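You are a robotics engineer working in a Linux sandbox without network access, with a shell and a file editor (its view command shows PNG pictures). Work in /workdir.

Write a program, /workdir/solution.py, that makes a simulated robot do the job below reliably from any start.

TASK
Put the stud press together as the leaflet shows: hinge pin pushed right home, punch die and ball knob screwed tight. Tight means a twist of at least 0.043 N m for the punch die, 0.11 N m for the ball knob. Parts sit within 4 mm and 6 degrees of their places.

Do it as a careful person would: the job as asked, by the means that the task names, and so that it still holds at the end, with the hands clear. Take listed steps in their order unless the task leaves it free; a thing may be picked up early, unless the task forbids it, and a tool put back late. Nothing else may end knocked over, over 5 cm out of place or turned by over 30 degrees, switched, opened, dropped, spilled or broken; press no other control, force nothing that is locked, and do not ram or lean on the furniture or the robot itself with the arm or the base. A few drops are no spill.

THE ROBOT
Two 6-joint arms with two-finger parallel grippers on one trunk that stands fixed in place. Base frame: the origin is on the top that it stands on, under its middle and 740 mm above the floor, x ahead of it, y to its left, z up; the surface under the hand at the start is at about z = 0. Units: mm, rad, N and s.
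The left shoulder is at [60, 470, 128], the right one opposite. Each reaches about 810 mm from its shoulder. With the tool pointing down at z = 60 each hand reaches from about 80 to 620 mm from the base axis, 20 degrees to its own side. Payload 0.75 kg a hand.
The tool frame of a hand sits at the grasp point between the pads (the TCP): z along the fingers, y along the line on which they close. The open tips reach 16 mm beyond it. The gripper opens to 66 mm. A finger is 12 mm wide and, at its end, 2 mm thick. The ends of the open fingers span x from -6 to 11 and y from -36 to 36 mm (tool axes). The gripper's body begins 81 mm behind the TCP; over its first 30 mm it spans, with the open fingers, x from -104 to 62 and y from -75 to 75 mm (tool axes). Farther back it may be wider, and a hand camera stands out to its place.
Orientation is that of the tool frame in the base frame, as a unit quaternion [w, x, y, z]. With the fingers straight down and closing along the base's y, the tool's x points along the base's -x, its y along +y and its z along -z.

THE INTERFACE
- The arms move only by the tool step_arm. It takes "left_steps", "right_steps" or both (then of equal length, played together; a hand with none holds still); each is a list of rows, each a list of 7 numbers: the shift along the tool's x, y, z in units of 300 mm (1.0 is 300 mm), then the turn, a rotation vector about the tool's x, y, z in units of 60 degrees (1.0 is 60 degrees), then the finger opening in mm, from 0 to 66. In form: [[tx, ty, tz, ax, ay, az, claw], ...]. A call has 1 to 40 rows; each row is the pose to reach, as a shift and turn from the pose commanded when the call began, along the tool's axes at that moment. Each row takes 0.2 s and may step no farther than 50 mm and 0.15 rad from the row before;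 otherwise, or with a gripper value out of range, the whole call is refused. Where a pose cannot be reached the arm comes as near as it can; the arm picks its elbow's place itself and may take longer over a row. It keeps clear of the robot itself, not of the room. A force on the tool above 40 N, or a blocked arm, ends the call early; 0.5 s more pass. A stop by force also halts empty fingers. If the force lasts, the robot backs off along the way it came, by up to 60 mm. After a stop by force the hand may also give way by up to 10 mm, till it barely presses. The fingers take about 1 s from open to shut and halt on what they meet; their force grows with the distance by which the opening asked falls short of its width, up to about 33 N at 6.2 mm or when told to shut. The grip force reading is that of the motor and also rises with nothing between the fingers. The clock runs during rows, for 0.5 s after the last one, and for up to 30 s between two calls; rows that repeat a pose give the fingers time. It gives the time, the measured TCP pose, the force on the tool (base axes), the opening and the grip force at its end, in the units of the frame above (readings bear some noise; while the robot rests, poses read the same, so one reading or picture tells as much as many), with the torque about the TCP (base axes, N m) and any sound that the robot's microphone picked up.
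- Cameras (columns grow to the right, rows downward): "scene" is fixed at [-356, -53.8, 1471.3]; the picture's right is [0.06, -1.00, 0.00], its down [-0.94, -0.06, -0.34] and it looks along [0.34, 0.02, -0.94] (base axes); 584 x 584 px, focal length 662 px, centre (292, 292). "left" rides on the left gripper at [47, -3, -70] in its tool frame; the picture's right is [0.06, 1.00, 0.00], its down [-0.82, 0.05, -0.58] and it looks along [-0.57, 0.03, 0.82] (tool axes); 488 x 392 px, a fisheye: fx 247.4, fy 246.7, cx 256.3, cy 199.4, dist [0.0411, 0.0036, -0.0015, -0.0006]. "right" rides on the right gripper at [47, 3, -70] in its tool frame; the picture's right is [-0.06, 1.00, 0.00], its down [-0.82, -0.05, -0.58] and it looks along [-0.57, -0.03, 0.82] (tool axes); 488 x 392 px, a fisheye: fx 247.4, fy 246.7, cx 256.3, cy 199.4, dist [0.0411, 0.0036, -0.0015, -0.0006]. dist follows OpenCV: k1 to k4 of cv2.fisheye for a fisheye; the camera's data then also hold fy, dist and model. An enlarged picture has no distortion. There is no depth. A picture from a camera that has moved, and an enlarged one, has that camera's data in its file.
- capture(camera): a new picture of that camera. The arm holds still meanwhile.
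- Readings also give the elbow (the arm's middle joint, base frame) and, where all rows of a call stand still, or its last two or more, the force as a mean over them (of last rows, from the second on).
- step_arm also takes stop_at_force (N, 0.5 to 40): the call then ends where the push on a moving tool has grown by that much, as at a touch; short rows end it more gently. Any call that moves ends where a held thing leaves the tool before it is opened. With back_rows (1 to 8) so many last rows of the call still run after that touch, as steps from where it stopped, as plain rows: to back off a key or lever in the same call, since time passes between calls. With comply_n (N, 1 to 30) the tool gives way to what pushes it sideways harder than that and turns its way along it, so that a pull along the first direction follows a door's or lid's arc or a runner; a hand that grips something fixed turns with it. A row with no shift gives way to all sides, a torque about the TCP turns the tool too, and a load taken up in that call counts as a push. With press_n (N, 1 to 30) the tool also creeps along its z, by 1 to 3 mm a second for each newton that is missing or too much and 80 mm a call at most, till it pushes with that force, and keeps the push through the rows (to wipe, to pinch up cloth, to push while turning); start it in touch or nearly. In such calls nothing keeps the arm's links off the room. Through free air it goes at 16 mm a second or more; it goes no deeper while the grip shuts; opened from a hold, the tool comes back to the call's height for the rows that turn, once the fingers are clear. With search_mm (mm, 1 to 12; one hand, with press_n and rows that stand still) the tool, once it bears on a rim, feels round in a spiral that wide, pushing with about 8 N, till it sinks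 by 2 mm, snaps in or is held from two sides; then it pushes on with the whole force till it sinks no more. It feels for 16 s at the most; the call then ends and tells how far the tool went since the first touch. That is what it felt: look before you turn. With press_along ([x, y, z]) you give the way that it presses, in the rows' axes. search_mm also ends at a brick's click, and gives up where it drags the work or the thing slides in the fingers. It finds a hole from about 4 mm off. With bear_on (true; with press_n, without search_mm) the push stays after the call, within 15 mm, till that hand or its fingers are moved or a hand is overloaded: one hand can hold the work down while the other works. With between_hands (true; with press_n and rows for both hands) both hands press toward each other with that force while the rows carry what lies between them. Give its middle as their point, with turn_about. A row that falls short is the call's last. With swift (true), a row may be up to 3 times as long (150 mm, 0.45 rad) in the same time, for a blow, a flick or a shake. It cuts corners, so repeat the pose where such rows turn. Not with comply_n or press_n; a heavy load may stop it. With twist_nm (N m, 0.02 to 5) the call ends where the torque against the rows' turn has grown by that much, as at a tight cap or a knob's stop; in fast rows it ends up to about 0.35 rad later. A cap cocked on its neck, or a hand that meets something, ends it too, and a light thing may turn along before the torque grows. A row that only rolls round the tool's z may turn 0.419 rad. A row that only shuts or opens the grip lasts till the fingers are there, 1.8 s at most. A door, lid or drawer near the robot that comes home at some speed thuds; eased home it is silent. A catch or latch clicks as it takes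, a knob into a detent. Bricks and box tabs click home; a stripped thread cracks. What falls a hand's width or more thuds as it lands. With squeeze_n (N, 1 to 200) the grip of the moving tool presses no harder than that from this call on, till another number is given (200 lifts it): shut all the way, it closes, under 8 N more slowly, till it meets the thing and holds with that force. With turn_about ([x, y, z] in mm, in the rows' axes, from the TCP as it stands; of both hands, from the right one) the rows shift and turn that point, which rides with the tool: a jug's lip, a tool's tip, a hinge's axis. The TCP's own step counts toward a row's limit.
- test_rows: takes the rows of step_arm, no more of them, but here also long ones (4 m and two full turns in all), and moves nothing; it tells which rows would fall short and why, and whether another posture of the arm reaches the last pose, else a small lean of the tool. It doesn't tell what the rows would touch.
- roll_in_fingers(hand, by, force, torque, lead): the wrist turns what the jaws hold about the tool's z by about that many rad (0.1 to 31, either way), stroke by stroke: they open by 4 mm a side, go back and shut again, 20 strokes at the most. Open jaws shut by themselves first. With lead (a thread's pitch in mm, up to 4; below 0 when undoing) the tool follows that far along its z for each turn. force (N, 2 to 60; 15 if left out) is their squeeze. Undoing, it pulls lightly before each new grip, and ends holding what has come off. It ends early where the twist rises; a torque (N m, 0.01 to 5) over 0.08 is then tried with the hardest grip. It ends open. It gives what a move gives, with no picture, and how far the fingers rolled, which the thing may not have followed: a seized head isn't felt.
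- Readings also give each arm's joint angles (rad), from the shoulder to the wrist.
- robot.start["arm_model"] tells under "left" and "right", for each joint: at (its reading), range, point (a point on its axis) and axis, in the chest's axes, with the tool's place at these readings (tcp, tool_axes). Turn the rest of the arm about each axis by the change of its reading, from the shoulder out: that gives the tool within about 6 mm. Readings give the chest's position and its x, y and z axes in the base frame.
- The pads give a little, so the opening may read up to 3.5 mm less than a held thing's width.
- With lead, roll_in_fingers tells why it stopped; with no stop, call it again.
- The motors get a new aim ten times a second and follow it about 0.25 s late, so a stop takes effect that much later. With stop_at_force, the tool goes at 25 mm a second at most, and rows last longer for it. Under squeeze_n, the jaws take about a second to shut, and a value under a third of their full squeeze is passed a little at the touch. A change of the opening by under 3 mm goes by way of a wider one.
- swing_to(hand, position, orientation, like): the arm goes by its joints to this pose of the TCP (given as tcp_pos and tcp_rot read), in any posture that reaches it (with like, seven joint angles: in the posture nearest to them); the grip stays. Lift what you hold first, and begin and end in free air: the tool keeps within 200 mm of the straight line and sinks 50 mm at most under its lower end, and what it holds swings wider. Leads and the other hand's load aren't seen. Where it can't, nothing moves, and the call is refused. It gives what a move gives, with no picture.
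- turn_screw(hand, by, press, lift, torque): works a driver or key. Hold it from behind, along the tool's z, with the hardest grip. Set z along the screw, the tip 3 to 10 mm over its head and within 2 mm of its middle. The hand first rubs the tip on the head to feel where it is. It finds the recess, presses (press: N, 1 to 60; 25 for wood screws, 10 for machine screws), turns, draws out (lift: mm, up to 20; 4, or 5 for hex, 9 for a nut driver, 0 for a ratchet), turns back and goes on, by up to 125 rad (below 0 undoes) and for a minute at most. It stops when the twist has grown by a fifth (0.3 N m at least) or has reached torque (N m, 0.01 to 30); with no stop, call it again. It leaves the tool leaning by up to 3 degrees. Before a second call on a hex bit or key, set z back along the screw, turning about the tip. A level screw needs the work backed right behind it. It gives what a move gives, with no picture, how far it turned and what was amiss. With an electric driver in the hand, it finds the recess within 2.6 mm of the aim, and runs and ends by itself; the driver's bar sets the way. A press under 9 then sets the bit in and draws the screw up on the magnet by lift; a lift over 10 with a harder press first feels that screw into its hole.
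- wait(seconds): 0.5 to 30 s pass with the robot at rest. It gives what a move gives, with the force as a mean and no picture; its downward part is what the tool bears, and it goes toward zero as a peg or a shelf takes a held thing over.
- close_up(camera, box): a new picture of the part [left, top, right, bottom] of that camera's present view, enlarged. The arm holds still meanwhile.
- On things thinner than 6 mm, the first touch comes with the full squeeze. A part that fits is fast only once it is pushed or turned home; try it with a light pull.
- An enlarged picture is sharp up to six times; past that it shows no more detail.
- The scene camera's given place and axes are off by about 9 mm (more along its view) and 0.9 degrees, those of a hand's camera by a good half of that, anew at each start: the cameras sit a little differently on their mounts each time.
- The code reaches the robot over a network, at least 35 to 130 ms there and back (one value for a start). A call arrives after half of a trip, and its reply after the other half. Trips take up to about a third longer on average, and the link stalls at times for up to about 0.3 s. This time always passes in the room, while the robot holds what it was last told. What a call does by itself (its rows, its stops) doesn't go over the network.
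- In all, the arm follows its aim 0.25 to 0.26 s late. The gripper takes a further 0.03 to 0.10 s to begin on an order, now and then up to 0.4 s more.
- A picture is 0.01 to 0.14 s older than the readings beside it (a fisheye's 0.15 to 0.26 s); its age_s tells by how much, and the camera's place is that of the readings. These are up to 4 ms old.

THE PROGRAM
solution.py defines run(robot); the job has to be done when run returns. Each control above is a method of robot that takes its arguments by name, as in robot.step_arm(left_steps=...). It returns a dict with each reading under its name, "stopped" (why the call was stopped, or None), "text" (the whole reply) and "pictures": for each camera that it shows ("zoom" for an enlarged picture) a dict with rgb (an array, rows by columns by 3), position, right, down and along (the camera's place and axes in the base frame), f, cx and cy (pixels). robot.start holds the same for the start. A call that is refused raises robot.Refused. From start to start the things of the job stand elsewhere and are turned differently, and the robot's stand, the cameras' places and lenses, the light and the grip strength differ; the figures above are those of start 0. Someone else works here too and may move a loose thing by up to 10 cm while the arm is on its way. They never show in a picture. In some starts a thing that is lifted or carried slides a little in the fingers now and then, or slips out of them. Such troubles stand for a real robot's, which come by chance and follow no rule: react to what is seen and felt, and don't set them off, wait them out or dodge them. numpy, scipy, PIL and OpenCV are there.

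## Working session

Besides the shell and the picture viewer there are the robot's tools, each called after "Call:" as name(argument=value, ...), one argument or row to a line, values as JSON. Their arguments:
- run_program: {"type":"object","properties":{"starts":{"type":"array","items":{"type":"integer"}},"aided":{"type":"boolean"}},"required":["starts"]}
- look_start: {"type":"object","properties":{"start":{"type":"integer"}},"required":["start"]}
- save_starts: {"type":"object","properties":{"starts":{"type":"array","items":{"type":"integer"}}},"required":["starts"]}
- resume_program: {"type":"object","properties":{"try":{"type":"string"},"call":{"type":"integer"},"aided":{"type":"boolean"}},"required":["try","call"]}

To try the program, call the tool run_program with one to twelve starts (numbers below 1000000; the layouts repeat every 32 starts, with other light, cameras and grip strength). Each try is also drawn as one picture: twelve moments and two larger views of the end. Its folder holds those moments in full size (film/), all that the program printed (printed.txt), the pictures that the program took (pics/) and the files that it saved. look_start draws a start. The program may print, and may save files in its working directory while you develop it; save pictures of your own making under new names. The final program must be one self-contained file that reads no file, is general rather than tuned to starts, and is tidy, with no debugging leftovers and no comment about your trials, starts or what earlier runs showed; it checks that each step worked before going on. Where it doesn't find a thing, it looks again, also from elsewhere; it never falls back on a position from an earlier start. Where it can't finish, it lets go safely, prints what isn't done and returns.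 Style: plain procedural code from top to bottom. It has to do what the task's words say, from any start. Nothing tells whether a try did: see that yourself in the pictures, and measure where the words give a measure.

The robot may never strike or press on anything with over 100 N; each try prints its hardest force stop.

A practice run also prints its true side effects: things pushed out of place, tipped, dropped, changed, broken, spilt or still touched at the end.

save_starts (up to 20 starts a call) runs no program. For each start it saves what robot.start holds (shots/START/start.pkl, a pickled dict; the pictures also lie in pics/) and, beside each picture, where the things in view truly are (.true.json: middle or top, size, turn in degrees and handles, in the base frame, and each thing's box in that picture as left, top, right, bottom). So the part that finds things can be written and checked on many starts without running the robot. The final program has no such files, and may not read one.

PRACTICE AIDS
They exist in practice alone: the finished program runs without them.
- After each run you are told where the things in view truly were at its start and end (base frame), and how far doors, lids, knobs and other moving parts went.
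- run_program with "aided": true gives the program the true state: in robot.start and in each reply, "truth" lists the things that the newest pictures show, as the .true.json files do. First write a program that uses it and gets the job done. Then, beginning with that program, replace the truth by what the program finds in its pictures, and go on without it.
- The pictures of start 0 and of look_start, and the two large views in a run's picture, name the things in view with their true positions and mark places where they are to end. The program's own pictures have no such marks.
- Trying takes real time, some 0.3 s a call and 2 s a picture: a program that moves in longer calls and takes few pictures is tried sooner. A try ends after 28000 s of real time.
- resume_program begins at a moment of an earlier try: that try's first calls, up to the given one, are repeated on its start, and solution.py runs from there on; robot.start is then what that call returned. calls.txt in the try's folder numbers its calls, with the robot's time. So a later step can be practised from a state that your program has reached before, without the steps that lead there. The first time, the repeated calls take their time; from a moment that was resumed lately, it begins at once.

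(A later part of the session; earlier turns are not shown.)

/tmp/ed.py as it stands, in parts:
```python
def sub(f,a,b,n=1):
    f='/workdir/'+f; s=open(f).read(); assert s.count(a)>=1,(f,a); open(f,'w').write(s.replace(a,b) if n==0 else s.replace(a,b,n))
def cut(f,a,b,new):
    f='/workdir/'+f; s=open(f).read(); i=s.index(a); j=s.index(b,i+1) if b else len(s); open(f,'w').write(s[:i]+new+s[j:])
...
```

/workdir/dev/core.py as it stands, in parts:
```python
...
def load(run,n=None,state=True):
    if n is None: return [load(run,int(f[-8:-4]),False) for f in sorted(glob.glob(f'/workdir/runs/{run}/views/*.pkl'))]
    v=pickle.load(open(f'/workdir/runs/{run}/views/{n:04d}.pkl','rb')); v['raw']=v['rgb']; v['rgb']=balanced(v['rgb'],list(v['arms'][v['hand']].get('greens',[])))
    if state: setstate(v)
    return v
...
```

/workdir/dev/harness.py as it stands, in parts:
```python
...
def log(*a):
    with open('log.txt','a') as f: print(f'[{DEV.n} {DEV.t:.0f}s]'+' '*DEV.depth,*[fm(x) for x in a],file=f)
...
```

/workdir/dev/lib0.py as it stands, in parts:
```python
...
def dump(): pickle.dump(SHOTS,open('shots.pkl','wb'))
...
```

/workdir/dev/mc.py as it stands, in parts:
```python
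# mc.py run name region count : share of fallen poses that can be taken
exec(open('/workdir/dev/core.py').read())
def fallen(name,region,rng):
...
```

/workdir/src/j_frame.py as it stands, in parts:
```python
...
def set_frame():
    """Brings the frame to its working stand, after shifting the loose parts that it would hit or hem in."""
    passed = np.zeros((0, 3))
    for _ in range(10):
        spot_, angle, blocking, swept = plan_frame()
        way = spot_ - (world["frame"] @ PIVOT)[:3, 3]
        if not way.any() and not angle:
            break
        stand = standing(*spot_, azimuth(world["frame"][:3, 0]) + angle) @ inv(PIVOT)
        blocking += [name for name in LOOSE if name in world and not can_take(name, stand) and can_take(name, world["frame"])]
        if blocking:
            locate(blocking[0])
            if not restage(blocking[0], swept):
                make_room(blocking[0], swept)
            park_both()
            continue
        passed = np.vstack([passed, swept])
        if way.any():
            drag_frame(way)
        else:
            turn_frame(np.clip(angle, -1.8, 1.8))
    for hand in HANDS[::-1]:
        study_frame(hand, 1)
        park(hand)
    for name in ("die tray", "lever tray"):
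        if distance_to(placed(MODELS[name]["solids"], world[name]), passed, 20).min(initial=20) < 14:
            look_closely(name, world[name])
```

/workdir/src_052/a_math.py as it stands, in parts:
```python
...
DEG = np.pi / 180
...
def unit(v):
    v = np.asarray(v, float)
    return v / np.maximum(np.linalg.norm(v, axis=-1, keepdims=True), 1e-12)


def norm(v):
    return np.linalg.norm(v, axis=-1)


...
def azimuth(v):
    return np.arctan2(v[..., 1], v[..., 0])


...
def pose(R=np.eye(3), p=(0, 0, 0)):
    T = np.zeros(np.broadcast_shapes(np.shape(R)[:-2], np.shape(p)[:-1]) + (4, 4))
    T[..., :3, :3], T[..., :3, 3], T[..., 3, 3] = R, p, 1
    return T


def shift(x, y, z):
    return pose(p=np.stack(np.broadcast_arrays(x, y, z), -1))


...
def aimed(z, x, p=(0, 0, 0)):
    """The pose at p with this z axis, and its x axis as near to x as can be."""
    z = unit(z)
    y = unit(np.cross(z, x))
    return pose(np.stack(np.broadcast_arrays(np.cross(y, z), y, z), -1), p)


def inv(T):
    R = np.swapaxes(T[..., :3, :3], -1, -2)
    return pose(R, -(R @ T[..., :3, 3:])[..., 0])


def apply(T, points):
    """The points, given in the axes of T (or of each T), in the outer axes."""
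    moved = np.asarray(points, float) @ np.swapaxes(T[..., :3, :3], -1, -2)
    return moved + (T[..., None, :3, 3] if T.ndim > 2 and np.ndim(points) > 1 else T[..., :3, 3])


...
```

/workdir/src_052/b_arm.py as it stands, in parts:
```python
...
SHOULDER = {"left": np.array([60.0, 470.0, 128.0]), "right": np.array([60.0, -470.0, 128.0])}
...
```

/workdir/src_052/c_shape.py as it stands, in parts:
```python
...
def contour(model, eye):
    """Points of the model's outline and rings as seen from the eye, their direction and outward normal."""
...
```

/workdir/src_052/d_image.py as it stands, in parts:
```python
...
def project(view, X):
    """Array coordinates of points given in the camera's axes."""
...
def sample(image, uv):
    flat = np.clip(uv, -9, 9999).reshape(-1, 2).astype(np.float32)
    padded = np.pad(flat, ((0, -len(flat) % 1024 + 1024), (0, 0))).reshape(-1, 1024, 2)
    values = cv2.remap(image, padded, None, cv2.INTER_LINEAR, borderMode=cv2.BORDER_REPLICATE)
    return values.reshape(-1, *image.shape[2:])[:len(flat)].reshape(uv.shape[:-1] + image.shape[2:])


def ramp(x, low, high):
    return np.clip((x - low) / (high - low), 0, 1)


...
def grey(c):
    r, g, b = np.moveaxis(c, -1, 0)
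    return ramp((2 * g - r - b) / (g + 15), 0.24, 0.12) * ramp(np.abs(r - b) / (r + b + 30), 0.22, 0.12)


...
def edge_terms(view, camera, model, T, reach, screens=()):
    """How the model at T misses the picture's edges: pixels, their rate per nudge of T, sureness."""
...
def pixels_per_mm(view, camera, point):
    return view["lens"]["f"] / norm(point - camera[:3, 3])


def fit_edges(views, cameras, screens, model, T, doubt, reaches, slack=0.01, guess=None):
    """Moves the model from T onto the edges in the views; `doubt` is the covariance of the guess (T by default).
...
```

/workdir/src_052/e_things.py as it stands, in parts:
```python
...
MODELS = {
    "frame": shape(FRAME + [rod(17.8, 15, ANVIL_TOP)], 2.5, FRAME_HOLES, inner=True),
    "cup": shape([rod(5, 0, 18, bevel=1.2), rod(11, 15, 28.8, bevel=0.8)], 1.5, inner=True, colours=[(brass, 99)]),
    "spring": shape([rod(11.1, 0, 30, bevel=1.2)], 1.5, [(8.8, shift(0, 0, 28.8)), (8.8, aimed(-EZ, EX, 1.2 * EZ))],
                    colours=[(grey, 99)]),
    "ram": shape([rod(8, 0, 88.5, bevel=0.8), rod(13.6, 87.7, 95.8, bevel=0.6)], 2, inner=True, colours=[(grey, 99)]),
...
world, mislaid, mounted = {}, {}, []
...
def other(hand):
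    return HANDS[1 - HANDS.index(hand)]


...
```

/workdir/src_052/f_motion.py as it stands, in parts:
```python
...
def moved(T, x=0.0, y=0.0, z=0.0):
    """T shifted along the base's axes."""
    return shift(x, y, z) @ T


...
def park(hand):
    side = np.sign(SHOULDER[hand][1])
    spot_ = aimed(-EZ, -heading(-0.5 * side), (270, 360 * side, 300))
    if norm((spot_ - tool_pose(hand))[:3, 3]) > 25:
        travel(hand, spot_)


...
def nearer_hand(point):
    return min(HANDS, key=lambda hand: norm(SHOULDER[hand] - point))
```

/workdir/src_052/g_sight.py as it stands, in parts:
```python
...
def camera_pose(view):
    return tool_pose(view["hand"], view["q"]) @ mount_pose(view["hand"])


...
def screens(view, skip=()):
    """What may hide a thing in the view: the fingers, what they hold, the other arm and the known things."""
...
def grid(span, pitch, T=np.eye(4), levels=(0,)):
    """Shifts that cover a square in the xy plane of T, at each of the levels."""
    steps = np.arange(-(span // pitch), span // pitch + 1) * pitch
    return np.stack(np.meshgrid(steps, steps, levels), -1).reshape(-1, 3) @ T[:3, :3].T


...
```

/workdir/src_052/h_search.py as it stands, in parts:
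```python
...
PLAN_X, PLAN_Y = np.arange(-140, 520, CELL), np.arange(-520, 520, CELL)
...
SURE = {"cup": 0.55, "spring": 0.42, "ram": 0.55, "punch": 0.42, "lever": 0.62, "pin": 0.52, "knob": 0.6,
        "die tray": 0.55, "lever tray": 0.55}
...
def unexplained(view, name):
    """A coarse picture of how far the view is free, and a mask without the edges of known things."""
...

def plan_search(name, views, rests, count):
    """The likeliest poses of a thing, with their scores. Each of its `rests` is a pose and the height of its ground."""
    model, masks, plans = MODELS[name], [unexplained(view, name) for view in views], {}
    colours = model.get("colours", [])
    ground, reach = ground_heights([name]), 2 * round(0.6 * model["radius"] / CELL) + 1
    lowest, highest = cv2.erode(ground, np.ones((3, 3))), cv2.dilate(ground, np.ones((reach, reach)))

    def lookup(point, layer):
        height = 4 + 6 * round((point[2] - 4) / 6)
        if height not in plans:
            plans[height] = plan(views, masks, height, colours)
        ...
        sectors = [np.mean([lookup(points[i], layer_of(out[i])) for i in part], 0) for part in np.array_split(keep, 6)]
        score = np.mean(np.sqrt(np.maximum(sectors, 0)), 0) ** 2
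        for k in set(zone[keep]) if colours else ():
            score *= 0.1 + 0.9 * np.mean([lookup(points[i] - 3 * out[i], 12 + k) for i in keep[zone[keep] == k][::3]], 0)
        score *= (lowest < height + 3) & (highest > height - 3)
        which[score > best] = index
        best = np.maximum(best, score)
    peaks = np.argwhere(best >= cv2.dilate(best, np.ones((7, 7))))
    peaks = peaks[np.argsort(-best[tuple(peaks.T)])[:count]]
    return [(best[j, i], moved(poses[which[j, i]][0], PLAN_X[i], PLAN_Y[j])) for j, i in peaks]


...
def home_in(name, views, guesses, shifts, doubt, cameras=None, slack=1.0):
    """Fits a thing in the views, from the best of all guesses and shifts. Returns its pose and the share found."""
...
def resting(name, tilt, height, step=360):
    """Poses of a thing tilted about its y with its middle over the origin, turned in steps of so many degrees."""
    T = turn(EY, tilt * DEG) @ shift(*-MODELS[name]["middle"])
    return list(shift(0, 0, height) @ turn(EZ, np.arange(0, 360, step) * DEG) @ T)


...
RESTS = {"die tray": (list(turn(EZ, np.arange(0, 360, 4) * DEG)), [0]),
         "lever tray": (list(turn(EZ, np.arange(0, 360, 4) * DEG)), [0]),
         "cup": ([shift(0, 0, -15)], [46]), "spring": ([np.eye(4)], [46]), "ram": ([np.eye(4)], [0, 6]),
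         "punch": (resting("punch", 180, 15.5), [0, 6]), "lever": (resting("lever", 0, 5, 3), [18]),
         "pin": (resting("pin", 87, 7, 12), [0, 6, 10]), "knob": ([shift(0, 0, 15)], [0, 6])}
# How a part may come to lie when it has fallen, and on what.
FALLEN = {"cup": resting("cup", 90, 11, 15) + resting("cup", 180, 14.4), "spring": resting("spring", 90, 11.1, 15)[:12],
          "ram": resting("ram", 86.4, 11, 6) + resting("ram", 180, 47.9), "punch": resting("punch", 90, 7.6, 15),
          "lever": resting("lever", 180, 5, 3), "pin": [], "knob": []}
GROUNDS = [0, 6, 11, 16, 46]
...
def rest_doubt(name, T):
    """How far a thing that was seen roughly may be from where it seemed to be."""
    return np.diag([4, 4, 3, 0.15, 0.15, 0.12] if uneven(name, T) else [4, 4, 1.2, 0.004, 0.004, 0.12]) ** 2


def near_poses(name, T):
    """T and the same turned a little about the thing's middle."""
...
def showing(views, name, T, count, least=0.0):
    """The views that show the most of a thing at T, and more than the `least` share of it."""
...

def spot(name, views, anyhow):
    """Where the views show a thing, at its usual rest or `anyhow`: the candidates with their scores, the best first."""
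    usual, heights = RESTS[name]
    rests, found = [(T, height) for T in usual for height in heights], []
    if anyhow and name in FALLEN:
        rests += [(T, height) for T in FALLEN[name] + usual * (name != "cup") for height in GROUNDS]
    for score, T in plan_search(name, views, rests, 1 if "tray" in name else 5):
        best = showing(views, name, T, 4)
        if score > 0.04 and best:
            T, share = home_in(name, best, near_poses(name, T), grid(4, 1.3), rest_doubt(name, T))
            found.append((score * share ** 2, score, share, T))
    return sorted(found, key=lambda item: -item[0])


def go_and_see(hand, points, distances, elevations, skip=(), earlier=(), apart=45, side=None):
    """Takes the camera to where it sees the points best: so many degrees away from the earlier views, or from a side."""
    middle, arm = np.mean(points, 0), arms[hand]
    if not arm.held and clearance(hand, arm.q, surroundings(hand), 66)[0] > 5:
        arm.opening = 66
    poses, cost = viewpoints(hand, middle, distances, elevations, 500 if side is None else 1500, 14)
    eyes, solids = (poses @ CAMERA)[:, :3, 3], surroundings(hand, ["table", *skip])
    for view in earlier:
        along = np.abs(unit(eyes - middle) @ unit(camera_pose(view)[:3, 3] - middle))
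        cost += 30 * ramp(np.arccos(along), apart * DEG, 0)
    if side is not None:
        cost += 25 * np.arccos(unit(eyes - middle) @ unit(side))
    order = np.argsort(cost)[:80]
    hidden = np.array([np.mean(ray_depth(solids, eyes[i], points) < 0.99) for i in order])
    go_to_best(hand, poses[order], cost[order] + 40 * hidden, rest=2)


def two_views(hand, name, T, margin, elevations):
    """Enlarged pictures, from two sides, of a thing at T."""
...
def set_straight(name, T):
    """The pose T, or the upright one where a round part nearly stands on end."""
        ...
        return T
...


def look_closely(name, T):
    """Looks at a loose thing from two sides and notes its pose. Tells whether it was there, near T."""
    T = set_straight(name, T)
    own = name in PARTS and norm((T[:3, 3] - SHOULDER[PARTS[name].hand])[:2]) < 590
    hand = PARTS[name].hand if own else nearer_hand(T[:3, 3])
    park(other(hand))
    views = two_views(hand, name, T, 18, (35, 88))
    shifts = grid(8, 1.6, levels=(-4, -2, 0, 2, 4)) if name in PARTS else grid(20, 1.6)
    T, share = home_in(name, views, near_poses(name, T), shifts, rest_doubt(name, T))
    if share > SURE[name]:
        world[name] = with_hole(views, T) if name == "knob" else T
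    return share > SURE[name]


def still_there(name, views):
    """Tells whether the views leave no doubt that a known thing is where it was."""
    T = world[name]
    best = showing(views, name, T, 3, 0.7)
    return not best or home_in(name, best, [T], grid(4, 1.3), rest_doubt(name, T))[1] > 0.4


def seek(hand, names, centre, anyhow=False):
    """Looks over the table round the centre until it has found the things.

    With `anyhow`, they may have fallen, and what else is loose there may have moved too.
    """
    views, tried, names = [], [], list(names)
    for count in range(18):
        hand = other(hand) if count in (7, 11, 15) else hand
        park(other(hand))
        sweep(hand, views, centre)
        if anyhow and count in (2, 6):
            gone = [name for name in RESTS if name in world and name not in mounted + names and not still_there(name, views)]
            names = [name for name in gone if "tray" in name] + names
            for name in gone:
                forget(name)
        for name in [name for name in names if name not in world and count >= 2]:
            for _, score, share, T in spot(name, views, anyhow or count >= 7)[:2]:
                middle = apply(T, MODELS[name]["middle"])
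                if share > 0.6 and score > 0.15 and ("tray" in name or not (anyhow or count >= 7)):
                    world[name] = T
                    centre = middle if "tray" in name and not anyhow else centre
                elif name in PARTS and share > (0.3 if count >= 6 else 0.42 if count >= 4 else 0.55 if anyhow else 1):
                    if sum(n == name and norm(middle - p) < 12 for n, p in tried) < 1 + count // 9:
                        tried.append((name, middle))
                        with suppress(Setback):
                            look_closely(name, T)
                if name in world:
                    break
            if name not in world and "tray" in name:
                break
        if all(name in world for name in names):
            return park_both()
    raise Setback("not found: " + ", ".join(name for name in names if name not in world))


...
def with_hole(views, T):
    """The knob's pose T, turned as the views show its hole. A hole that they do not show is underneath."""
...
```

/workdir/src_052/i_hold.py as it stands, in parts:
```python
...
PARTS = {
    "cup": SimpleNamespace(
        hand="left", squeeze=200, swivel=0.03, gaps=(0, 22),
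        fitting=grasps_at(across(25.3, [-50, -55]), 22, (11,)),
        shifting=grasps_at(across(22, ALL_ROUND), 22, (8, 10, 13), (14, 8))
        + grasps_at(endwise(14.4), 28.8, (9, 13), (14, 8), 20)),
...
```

View /tmp/m.png

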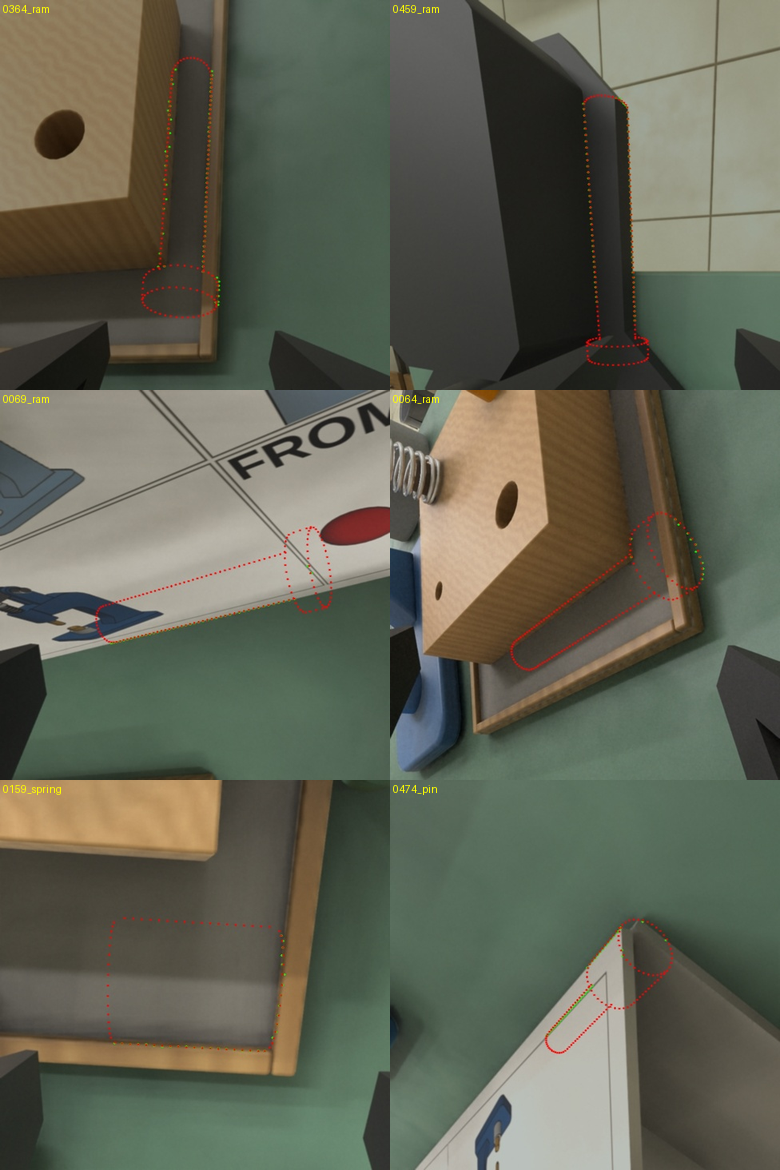

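```bash
cd /workdir && cat > /tmp/col2.py <<'E'
exec(open('/workdir/dev/core.py').read())
import re
def feats(name,views,T):
    model=MODELS[name]; rows=[]
    for view in views:
        camera,solids=camera_pose(view),screens(view,[name])
        seen,_,_=fit_edges([view],[camera],[solids],model,T,np.diag([1.2,1.2,1.2,.03,.03,.03])**2,(1.8,1.2,0.8,0.6))
        scale=pixels_per_mm(view,camera,apply(T,model['middle']))
        miss,rate,sure,uv=edge_terms(view,camera,model,seen,max(2,round(0.7*scale)),solids)
        if not len(miss): continue
        out=unit(rate[:,:3]); 
        axial=out@seen[:3,2]; side=out@unit(np.cross(seen[:3,2],camera[:3,3]-seen[:3,3]))
        along=unit(np.cross(camera[:3,3]-seen[:3,3],np.cross(seen[:3,2],camera[:3,3]-seen[:3,3])))
        sector=np.round(np.arctan2(out@along,side)/(np.pi/2)).astype(int)%4
        heed=unexplained(view,name)[1]
        k=2*int(2.5*scale)+1
        heed=sample(cv2.erode(heed,np.ones((k,k))),uv)
        rows.append(np.column_stack([(sure>0.15)&(np.abs(miss)<max(1.2,0.35*scale)),sector,heed,sure*(np.abs(miss)<max(1.2,0.35*scale))]))
    r=np.vstack(rows); f,s,h,su=r.T
    b=[f[s==k].mean() for k in range(4) if (s==k).sum()>3]
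    bs=[su[s==k].mean() for k in range(4) if (s==k).sum()>3]
    return dict(all=f.mean(),bal=np.mean(b),low=np.sort(b)[:2].mean(),heed=(f*h).sum()/(h.sum()+10),bsure=np.mean(bs),lsure=np.sort(bs)[:2].mean())
res=[]
for f in sorted(glob.glob('runs/05[012]_*/log.txt')):
    run=f.split('/')[1]; last=None
    for l in open(f):
        m=re.search(r'fit (\w+) \[(\d+), (\d+)\] (\S+) moved',l)
        if m: last=m
        m=re.search(r"look_closely \['(\w+)', True, \[(\[.*?\]), 'z', (\[.*?\]).*?TRUE (\[.*?\])",l)
        if m and m.group(1) in PARTS and m.group(1) not in ('lever','knob'):
            name=m.group(1); p=np.array(eval(m.group(2))); z=np.array(eval(m.group(3))); t=np.array(eval(m.group(4)))
            try: views=[load(run,int(last.group(k))) for k in (2,3)]
            except Exception as e: continue
            T=aimed(z,(0.3,0.5,0.7),p)@shift(*-MODELS[name]['middle'])
            res.append(dict(name=name,run=run,n=[int(last.group(k)) for k in (2,3)],T=T,share=float(last.group(4)),err=norm(p-t),**feats(name,views,T)))
pickle.dump(res,open('/tmp/close.pkl','wb'))
K='share all bal low heed bsure lsure'.split()
for name in ('cup','spring','ram','punch','pin'):
    t=[x for x in res if x['name']==name and x['err']<16]; print(name,len(t))
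    for q in (0,3,10,50): print('   true p%02d'%q,' '.join(f"{k} {np.percentile([x[k] for x in t],q):.2f}" for k in K))
    for x in res:
        if x['name']==name and x['err']>=16: print('   FALSE   ',' '.join(f"{k} {x[k]:.2f}" for k in K),x['run'],x['n'],round(x['err']))
E
python3 /tmp/col2.py
```

```text
cup 42
   true p00 share 0.63 all 0.65 bal 0.69 low 0.57 heed 0.63 bsure 0.53 lsure 0.42
   true p03 share 0.69 all 0.70 bal 0.71 low 0.64 heed 0.67 bsure 0.55 lsure 0.47
   true p10 share 0.81 all 0.90 bal 0.90 low 0.83 heed 0.85 bsure 0.60 lsure 0.51
   true p50 share 0.93 all 0.94 bal 0.95 low 0.90 heed 0.88 bsure 0.67 lsure 0.61
spring 43
   true p00 share 0.49 all 0.45 bal 0.47 low 0.21 heed 0.41 bsure 0.34 lsure 0.11
   true p03 share 0.50 all 0.48 bal 0.49 low 0.26 heed 0.45 bsure 0.37 lsure 0.14
   true p10 share 0.55 all 0.56 bal 0.58 low 0.40 heed 0.53 bsure 0.45 lsure 0.24
   true p50 share 0.71 all 0.73 bal 0.74 low 0.67 heed 0.69 bsure 0.68 lsure 0.58
   FALSE    share 0.52 all 0.50 bal 0.40 low 0.00 heed 0.00 bsure 0.28 lsure 0.00 052_start111 [154, 156] 82
ram 43
   true p00 share 0.74 all 0.72 bal 0.69 low 0.56 heed 0.68 bsure 0.56 lsure 0.44
   true p03 share 0.77 all 0.76 bal 0.75 low 0.65 heed 0.70 bsure 0.58 lsure 0.46
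   true p10 share 0.78 all 0.77 bal 0.79 low 0.72 heed 0.74 bsure 0.60 lsure 0.50
   true p50 share 0.85 all 0.85 bal 0.87 low 0.82 heed 0.82 bsure 0.70 lsure 0.61
   FALSE    share 0.57 all 0.56 bal 0.34 low 0.08 heed 0.44 bsure 0.32 lsure 0.05 051_start64 [67, 69] 326
   FALSE    share 0.58 all 0.59 bal 0.43 low 0.06 heed 0.44 bsure 0.30 lsure 0.02 052_start104 [358, 360] 349
   FALSE    share 0.70 all 0.67 bal 0.47 low 0.07 heed 0.63 bsure 0.33 lsure 0.03 052_start104 [452, 454] 416
   FALSE    share 0.68 all 0.67 bal 0.48 low 0.05 heed 0.64 bsure 0.33 lsure 0.02 052_start104 [484, 486] 416
   FALSE    share 0.63 all 0.59 bal 0.41 low 0.06 heed 0.57 bsure 0.29 lsure 0.02 052_start104 [515, 517] 417
   FALSE    share 0.63 all 0.62 bal 0.45 low 0.03 heed 0.60 bsure 0.34 lsure 0.02 052_start104 [539, 541] 413
   FALSE    share 0.57 all 0.53 bal 0.36 low 0.01 heed 0.51 bsure 0.27 lsure 0.01 052_start104 [570, 572] 415
   FALSE    share 0.67 all 0.65 bal 0.48 low 0.05 heed 0.62 bsure 0.36 lsure 0.02 052_start104 [600, 602] 414
   FALSE    share 0.59 all 0.57 bal 0.38 low 0.02 heed 0.54 bsure 0.30 lsure 0.02 052_start104 [624, 626] 414
   FALSE    share 0.60 all 0.58 bal 0.40 low 0.02 heed 0.56 bsure 0.29 lsure 0.01 052_start104 [647, 649] 415
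   FALSE    share 0.61 all 0.18 bal 0.19 low 0.08 heed 0.14 bsure 0.12 lsure 0.04 052_start110 [62, 64] 162
punch 77
   true p00 share 0.56 all 0.61 bal 0.59 low 0.42 heed 0.59 bsure 0.43 lsure 0.31
   true p03 share 0.59 all 0.64 bal 0.64 low 0.54 heed 0.60 bsure 0.53 lsure 0.41
   true p10 share 0.64 all 0.72 bal 0.72 low 0.63 heed 0.66 bsure 0.57 lsure 0.46
   true p50 share 0.80 all 0.83 bal 0.83 low 0.77 heed 0.80 bsure 0.69 lsure 0.61
pin 101
   true p00 share 0.56 all 0.54 bal 0.52 low 0.28 heed 0.53 bsure 0.32 lsure 0.14
   true p03 share 0.60 all 0.63 bal 0.62 low 0.49 heed 0.57 bsure 0.50 lsure 0.35
   true p10 share 0.62 all 0.67 bal 0.68 low 0.52 heed 0.64 bsure 0.54 lsure 0.42
   true p50 share 0.69 all 0.76 bal 0.76 low 0.65 heed 0.73 bsure 0.64 lsure 0.50
   FALSE    share 0.59 all 0.60 bal 0.54 low 0.38 heed 0.15 bsure 0.52 lsure 0.36 052_start108 [472, 474] 171
   FALSE    share 0.52 all 0.53 bal 0.44 low 0.26 heed 0.27 bsure 0.44 lsure 0.26 052_start108 [818, 820] 171
```

```bash
cd /workdir && python3 - <<'E'
exec(open('dev/ed.py').read())
f='src/h_search.py'
sub(f,'''def plan_search(name, views, rests, count):
    """The likeliest poses of a thing, with their scores. Each of its `rests` is a pose and the height of its ground."""
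''','''def plan_search(name, views, rests, odds, count):
    """The likeliest poses of a thing, each with its score and the odds of its cell.

    Each of its `rests` is a pose and the height of its ground.
    """
''')
sub(f,'''    peaks = peaks[np.argsort(-best[tuple(peaks.T)])[:count]]
    return [(best[j, i], moved(poses[which[j, i]][0], PLAN_X[i], PLAN_Y[j])) for j, i in peaks]
''','''    peaks = peaks[np.argsort(-(best * odds)[tuple(peaks.T)])[:count]]
    return [(best[j, i], odds[j, i], moved(poses[which[j, i]][0], PLAN_X[i], PLAN_Y[j])) for j, i in peaks]
''')
sub(f,'''"cup": resting("cup", 90, 11, 15) + resting("cup", 180, 14.4), "spring": resting("spring", 90, 11.1, 15)[:12],
          "ram"''','''"cup": resting("cup", 90, 11, 15) + resting("cup", 180, 14.4) + [np.eye(4)],
          "spring": resting("spring", 90, 11.1, 15)[:12],
          "ram"''')
cut(f,'def spot(','def go_and_see','''def spot(name, views, anyhow, centre, tried):
    """Where the views show a thing, at its usual rest or `anyhow`: the candidates with their scores, the best first.

    Spots far from the centre count less, and so do those that have been tried.
    """
    usual, heights = RESTS[name]
    rests, found = [(T, height) for T in usual for height in heights], []
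    if anyhow and name in FALLEN:
        rests += [(T, height) for T in FALLEN[name] + usual * (name != "cup") for height in GROUNDS]
    cells = np.stack(np.meshgrid(PLAN_X, PLAN_Y), -1)
    odds = 0.4 + 0.6 * ramp(norm(cells - centre[:2]), 420, 160)
    for point in tried:
        odds *= 1 - 0.75 * ramp(norm(cells - point[:2]), 22, 12)
    for score, odd, T in plan_search(name, views, rests, odds, 1 if "tray" in name else 7):
        best = showing(views, name, T, 4)
        if score > 0.04 and best:
            T, share = home_in(name, best, near_poses(name, T), grid(4, 1.3), rest_doubt(name, T))
            found.append((odd * score * share ** 2, score, share, T))
    return sorted(found, key=lambda item: -item[0])


''')
cut(f,'def look_closely(','def still_there','''def stands_out(name, views, T):
    """Tells whether a round part shows edges on all its sides, and not just those of other things."""
    model, rows = MODELS[name], []
    for view in views:
        camera, solids = camera_pose(view), screens(view, [name])
        doubt, scale = np.diag([1.2] * 3 + [0.03] * 3) ** 2, pixels_per_mm(view, camera, apply(T, model["middle"]))
        seen, _, _ = fit_edges([view], [camera], [solids], model, T, doubt, (1.8, 1.2, 0.8, 0.6))
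        miss, rate, sure, uv = edge_terms(view, camera, model, seen, max(2, round(0.7 * scale)), solids)
        if len(miss):
            side = azimuth(rate[:, :3] @ aimed(seen[:3, 3] - camera[:3, 3], seen[:3, 2] + 1e-6)[:3, :3])
            heed = cv2.erode(unexplained(view, name)[1], np.ones((2 * int(2.5 * scale) + 1,) * 2))
            found = (sure > 0.15) & (np.abs(miss) < max(1.2, 0.35 * scale))
            rows.append(np.column_stack([found, np.round(side / (90 * DEG)) % 4, sample(heed, uv)]))
    found, sides, heed = np.vstack(rows or [np.zeros((0, 3))]).T
    shares = sorted(found[sides == side].mean() for side in range(4) if np.sum(sides == side) > 3)
    return sum(shares[:2]) > 0.36 and found @ heed > 0.34 * (heed.sum() + 10)


def look_closely(name, T, album=()):
    """Looks at a loose thing from two sides and notes its pose. Tells whether it was there, near T.

    The pictures are added to the list `album`.
    """
    T = set_straight(name, T)
    own = name in PARTS and norm((T[:3, 3] - SHOULDER[PARTS[name].hand])[:2]) < 590
    hand = PARTS[name].hand if own else nearer_hand(T[:3, 3])
    park(other(hand))
    views = two_views(hand, name, T, 18, (35, 88))
    album += tuple(views)
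    shifts = grid(8, 1.6, levels=(-4, -2, 0, 2, 4)) if name in PARTS else grid(20, 1.6)
    T, share = home_in(name, views, near_poses(name, T), shifts, rest_doubt(name, T))
    there = share > SURE[name] and (name not in PARTS or name == "lever" or stands_out(name, views, T))
    if there:
        world[name] = with_hole(views, T) if name == "knob" else T
    return there


''')
sub(f,'''    views, tried, names = [], [], list(names)
''','''    views, tried, names = [], {name: [] for name in RESTS}, list(names)
''')
sub(f,'''spot(name, views, anyhow or count >= 7)[:2]:''','''spot(name, views, anyhow or count >= 7, centre, tried[name])[:2]:''')
sub(f,'''                    if sum(n == name and norm(middle - p) < 12 for n, p in tried) < 1 + count // 9:
                        tried.append((name, middle))
                        with suppress(Setback):
                            look_closely(name, T)
''','''                    tried[name].append(middle)
                    with suppress(Setback):
                        look_closely(name, T, views)
''')
E
cat > /tmp/col3.py <<'E'
exec(open('/workdir/dev/core.py').read())
import re
res=pickle.load(open('/tmp/close.pkl','rb')); bad=0
for x in res:
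    views=[load(x['run'],n) for n in x['n']]
    ok=stands_out(x['name'],views,x['T'])
    if ok!=(x['err']<16): print('WRONG',x['name'],x['run'],x['n'],x['err'])
for f in sorted(glob.glob('runs/05[012]_*/log.txt')):
    run=f.split('/')[1]; last=None
    for l in open(f):
        m=re.search(r'fit (\w+) \[(\d+), (\d+)\] (\S+) moved',l)
        if m: last=m
        m=re.search(r"look_closely \['(knob)', True, \[(\[.*?\]), 'z', (\[.*?\]).*?TRUE (\[.*?\])",l)
        if m:
            name=m.group(1); p=np.array(eval(m.group(2))); z=np.array(eval(m.group(3)))
            views=[load(run,int(last.group(k))) for k in (2,3)]
            print(int(stands_out(name,views,aimed(z,(0.3,0.5,0.7),p)@shift(*-MODELS[name]['middle']))),end='')
print()
E
python3 /tmp/col3.py
cat > /tmp/sp.py <<'E'
exec(open('/workdir/dev/core.py').read())
run,name,anyhow=sys.argv[1],sys.argv[2],int(sys.argv[3]); centre=np.array(eval(sys.argv[4]))
ns=[int(a) for a in sys.argv[6:]]; last=int(sys.argv[5])
views=[load(run,n) for n in ns]; v=load(run,last); world.pop(name,None)
print(v['truth'].get(name,{}).get('centre'))
t=time.time()
for r,s,sh,T in spot(name,views,anyhow,centre,[]): print(round(r,3),round(float(s),2),round(sh,2),apply(T,MODELS[name]['middle']).round(),T[:3,2].round(2))
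print(time.time()-t)
E
python3 /tmp/sp.py 052_start108 pin 0 "(174,234,0)" 43 35 37 39 41 43;  python3 /tmp/sp.py 052_start108 pin 0 "(174,234,0)" 49 35 37 39 41 43 45 47 49
```

```text
1111111111111111111111111111111111111111111111111111111
[202.0, 157.0, 16.0]
0.019 0.07 0.52 [363. 194.  12.] [ 0.12  0.98 -0.14]
0.013 0.07 0.42 [ 75. 285.  10.] [-0.02 -1.    0.02]
0.012 0.08 0.39 [274. 275.  12.] [-0.03 -1.    0.04]
0.01 0.08 0.36 [ 90. 169.  17.] [-0.98  0.09  0.15]
0.009 0.08 0.34 [ 73. 192.  16.] [ 0.01 -0.98  0.18]
0.008 0.07 0.33 [ 97. 211.  12.] [ 0.98 -0.04  0.21]
0.007 0.08 0.29 [ 94. 264.  16.] [-0.99  0.1  -0.03]
5.741041421890259
[202.0, 157.0, 16.0]
0.024 0.17 0.44 [-51. 400.  17.] [0.09 0.95 0.29]
0.012 0.08 0.39 [274. 275.  12.] [-0.03 -1.    0.04]
0.01 0.08 0.36 [ 90. 169.  17.] [-0.98  0.09  0.15]
0.01 0.08 0.35 [ 76. 284.  12.] [ 0.07 -1.    0.01]
0.01 0.09 0.33 [ 97. 211.  12.] [ 0.98 -0.04  0.21]
0.009 0.09 0.33 [ 99. 264.  14.] [0.96 0.07 0.28]
0.007 0.08 0.31 [ 72. 191.  13.] [ 0.01 -0.99  0.16]
6.949945449829102
```

```bash
cd /workdir && cat > /tmp/col4.py <<'E'
exec(open('/workdir/dev/core.py').read())
res=[x for x in pickle.load(open('/tmp/close.pkl','rb')) if x['name']=='pin' and x['err']<16]
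H=[];S=[];tiles=[]
for x in res:
  for n in x['n']:
    view=load(x['run'],n); T=x['T']; model=MODELS['pin']
    camera=camera_pose(view); eye=camera[:3,3]
    T2,_,_=fit_edges([view],[camera],[screens(view,['pin'])],model,T,np.diag([1.2,1.2,1.2,.03,.03,.03])**2,(1.8,1.2,0.8,0.6))
    points,_,o=contour(model,apply(inv(T2),eye)); zone=points[:,2]>38
    uv=project(view,apply(inv(camera)@T2,points-3*o)); c=sample(view['rgb'],uv)
    if zone.any() and (~zone).any(): H.append(np.percentile(c[zone],50,0)); S.append(np.percentile(c[~zone],50,0))
    u,v=project(view,apply(inv(camera)@T2,np.array([[0,0,30.]])))[0]
    tiles.append(cv2.resize(cv2.getRectSubPix(np.clip(view['rgb'],0,255).astype(np.uint8),(300,300),(float(u),float(v))),(130,130),interpolation=cv2.INTER_AREA))
H=np.array(H);S=np.array(S)
print(np.percentile(H,[2,10,50,90,98],0).round()); print(np.percentile(S,[2,10,50,90,98],0).round())
tiles=tiles[::3][:60]
cv2.imwrite('/tmp/m.png',np.vstack([np.hstack(tiles[i:i+10]) for i in range(0,len(tiles)-9,10)])[...,::-1])
E
python3 /tmp/col4.py
```

```text
[[29. 31. 25.]
 [34. 35. 30.]
 [51. 53. 48.]
 [61. 62. 59.]
 [71. 73. 68.]]
[[ 94.  85.  76.]
 [111. 106.  97.]
 [131. 129. 117.]
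 [159. 159. 147.]
 [192. 189. 187.]]
```

View /tmp/m.png

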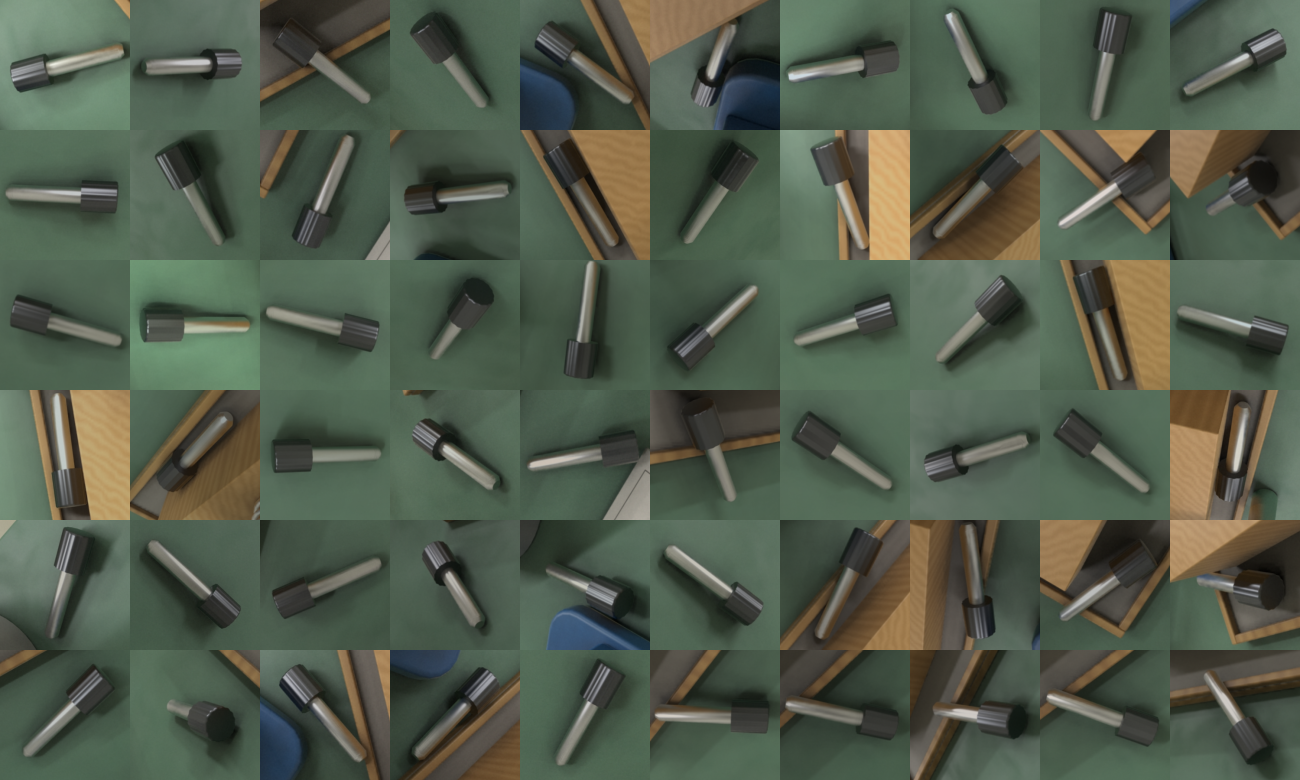

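```bash
cd /workdir && cat > /tmp/bench.py <<'E'
exec(open('/workdir/dev/core.py').read())
import re
def dark2(c): return grey(c)*ramp(c[...,1],100,68)
def dark3(c): return grey(c)*ramp(c[...,1],88,62)
def shiny2(c): return ramp(c[..., 1], 85, 125) * ramp(c[..., 2] / (c[..., 0] + 1), 0.5, 0.7) * ramp(c[..., 0] / (c[..., 1] + 1), 0.8, 0.9)
def some(f,k): return lambda c: k+(1-k)*f(c)
V={'old':[(shiny,38),(dark,99)],'d2s2':[(shiny2,38),(dark2,99)],'d3s2':[(shiny2,38),(dark3,99)],'d3s2soft':[(some(shiny2,0.25),38),(dark3,99)]}
runs=sorted(glob.glob('runs/05[012]_*/log.txt'))[int(sys.argv[1])::2]
for f in runs:
    run=f.split('/')[1]; ns=[]; on=False
    for l in open(f):
        if '>> seek left' in l: on=True; first=int(l[1:].split()[0])
        if on and "spot ('pin'" in l: last=int(l[1:].split()[0]); break
    ns=[n for n in range(first,last+1) if os.path.exists(f'runs/{run}/views/{n:04d}.pkl') and n>first]
    views=[load(run,n) for n in ns]
    truth=[v['truth']['pin']['centre'] for v in views if 'pin' in v['truth']]
    if not truth or not os.path.exists(f'runs/{run}/cp_seen.pkl') and run!='052_start108': continue
    if run=='052_start108': w=dict(load(run,41)['world'])
    else: w=dict(pickle.load(open(f'runs/{run}/cp_seen.pkl','rb'))['world'])
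    load(run,ns[-1]); world.clear(); world.update({k:T for k,T in w.items() if k not in('pin','lever','lever tray','knob')})
    usual,heights=RESTS['pin']; rests=[(T,h) for T in usual for h in heights]; out=[]
    for k,col in V.items():
        MODELS['pin']['colours']=col
        r=plan_search('pin',views,rests,np.ones((len(PLAN_Y),len(PLAN_X))),30)
        d=[norm((apply(T,MODELS['pin']['middle'])-truth[0])[:2])<11 for _,_,T in r]
        i=d.index(True) if any(d) else None
        out.append(f"{k} #{i} {r[i][0] if i is not None else 0:.2f}/{max(s for (s,_,_),e in zip(r,d) if not e):.2f}")
    print(run,len(ns),np.round(truth[0]),' | '.join(out),flush=True)
E
(python3 /tmp/bench.py 0 > /tmp/b0.txt 2>&1 &  python3 /tmp/bench.py 1 > /tmp/b1.txt 2>&1; wait); cat /tmp/b0.txt /tmp/b1.txt | sort
```

```text
050_start0 3 [160. 144.   7.] old #0 0.17/0.16 | d2s2 #0 0.11/0.06 | d3s2 #0 0.08/0.05 | d3s2soft #0 0.08/0.05
050_start11 3 [258. 236.  14.] old #0 0.22/0.09 | d2s2 #0 0.19/0.10 | d3s2 #0 0.17/0.09 | d3s2soft #0 0.17/0.10
050_start14 3 [159. 118.  11.] old #0 0.12/0.10 | d2s2 #0 0.12/0.07 | d3s2 #0 0.11/0.05 | d3s2soft #0 0.11/0.06
050_start3 3 [255.  87.   7.] old #0 0.13/0.08 | d2s2 #0 0.15/0.10 | d3s2 #0 0.12/0.09 | d3s2soft #0 0.12/0.09
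050_start33 3 [194.  58.   7.] old #0 0.14/0.07 | d2s2 #0 0.13/0.06 | d3s2 #0 0.12/0.05 | d3s2soft #0 0.13/0.06
050_start34 3 [300. 152.   7.] old #None 0.00/0.09 | d2s2 #None 0.00/0.08 | d3s2 #None 0.00/0.08 | d3s2soft #None 0.00/0.09
050_start36 3 [197.  91.   7.] old #0 0.13/0.09 | d2s2 #0 0.14/0.12 | d3s2 #0 0.12/0.11 | d3s2soft #1 0.13/0.13
050_start38 3 [188. 162.  13.] old #None 0.00/0.11 | d2s2 #None 0.00/0.11 | d3s2 #None 0.00/0.10 | d3s2soft #None 0.00/0.12
050_start42 3 [318. 197.   7.] old #0 0.21/0.10 | d2s2 #0 0.16/0.07 | d3s2 #0 0.10/0.05 | d3s2soft #0 0.10/0.06
050_start44 3 [202. 157.  16.] old #2 0.09/0.11 | d2s2 #2 0.08/0.09 | d3s2 #2 0.07/0.08 | d3s2soft #3 0.07/0.09
050_start47 3 [284. 225.  13.] old #0 0.22/0.14 | d2s2 #1 0.17/0.17 | d3s2 #1 0.12/0.14 | d3s2soft #1 0.12/0.15
050_start5 3 [243. 206.  14.] old #0 0.18/0.11 | d2s2 #0 0.14/0.10 | d3s2 #0 0.13/0.10 | d3s2soft #0 0.14/0.11
051_start64 3 [160. 144.   7.] old #1 0.14/0.16 | d2s2 #0 0.10/0.05 | d3s2 #0 0.08/0.04 | d3s2soft #0 0.08/0.06
051_start65 3 [193.  58.   7.] old #7 0.05/0.09 | d2s2 #2 0.06/0.07 | d3s2 #1 0.05/0.06 | d3s2soft #1 0.06/0.06
051_start66 3 [300. 152.   7.] old #None 0.00/0.12 | d2s2 #None 0.00/0.09 | d3s2 #None 0.00/0.09 | d3s2soft #None 0.00/0.10
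051_start67 3 [255.  87.   7.] old #0 0.14/0.10 | d2s2 #0 0.12/0.10 | d3s2 #0 0.10/0.09 | d3s2soft #1 0.11/0.11
051_start68 3 [197.  91.   7.] old #0 0.20/0.09 | d2s2 #0 0.17/0.08 | d3s2 #0 0.14/0.07 | d3s2soft #0 0.15/0.09
051_start70 3 [188. 162.  13.] old #0 0.16/0.12 | d2s2 #0 0.13/0.07 | d3s2 #0 0.11/0.05 | d3s2soft #0 0.11/0.06
051_start71 3 [280. 114.   7.] old #0 0.16/0.09 | d2s2 #0 0.11/0.10 | d3s2 #1 0.08/0.08 | d3s2soft #2 0.08/0.09
051_start72 3 [186. 143.  13.] old #0 0.19/0.14 | d2s2 #0 0.16/0.09 | d3s2 #0 0.15/0.07 | d3s2soft #0 0.15/0.08
051_start73 3 [262. 198.   7.] old #0 0.32/0.08 | d2s2 #0 0.20/0.07 | d3s2 #0 0.14/0.05 | d3s2soft #0 0.14/0.05
051_start74 3 [318. 197.   7.] old #0 0.26/0.10 | d2s2 #0 0.15/0.08 | d3s2 #0 0.09/0.07 | d3s2soft #0 0.09/0.08
051_start75 3 [258. 236.  14.] old #0 0.20/0.07 | d2s2 #0 0.24/0.07 | d3s2 #0 0.24/0.07 | d3s2soft #0 0.24/0.09
051_start77 3 [252. 152.  14.] old #0 0.13/0.08 | d2s2 #0 0.15/0.07 | d3s2 #0 0.13/0.06 | d3s2soft #0 0.13/0.07
052_start101 3 [243. 206.  14.] old #0 0.18/0.08 | d2s2 #0 0.18/0.06 | d3s2 #0 0.17/0.05 | d3s2soft #0 0.17/0.07
052_start102 3 [188. 162.  13.] old #None 0.00/0.11 | d2s2 #None 0.00/0.10 | d3s2 #None 0.00/0.10 | d3s2soft #None 0.00/0.11
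052_start104 3 [186. 143.  13.] old #None 0.00/0.09 | d2s2 #None 0.00/0.09 | d3s2 #None 0.00/0.09 | d3s2soft #None 0.00/0.10
052_start105 3 [262. 198.   7.] old #0 0.21/0.13 | d2s2 #0 0.16/0.07 | d3s2 #0 0.12/0.04 | d3s2soft #0 0.12/0.05
052_start107 3 [258. 236.  14.] old #0 0.25/0.12 | d2s2 #0 0.23/0.10 | d3s2 #0 0.21/0.09 | d3s2soft #0 0.21/0.11
052_start108 3 [202. 157.  16.] old #18 0.04/0.08 | d2s2 #4 0.06/0.08 | d3s2 #3 0.06/0.08 | d3s2soft #3 0.07/0.08
052_start109 3 [252. 152.  14.] old #0 0.19/0.08 | d2s2 #0 0.15/0.12 | d3s2 #0 0.13/0.10 | d3s2soft #0 0.13/0.12
052_start110 3 [159. 118.  11.] old #12 0.06/0.11 | d2s2 #13 0.05/0.09 | d3s2 #11 0.04/0.08 | d3s2soft #16 0.04/0.11
052_start111 3 [284. 225.  13.] old #0 0.19/0.12 | d2s2 #0 0.15/0.14 | d3s2 #1 0.10/0.11 | d3s2soft #1 0.10/0.12
052_start96 3 [160. 144.   7.] old #0 0.12/0.09 | d2s2 #1 0.08/0.08 | d3s2 #0 0.07/0.07 | d3s2soft #1 0.07/0.08
052_start98 3 [300. 152.   7.] old #None 0.00/0.12 | d2s2 #None 0.00/0.09 | d3s2 #None 0.00/0.08 | d3s2soft #None 0.00/0.09
052_start99 3 [255.  87.   7.] old #0 0.16/0.09 | d2s2 #0 0.13/0.09 | d3s2 #0 0.10/0.08 | d3s2soft #0 0.10/0.08
```

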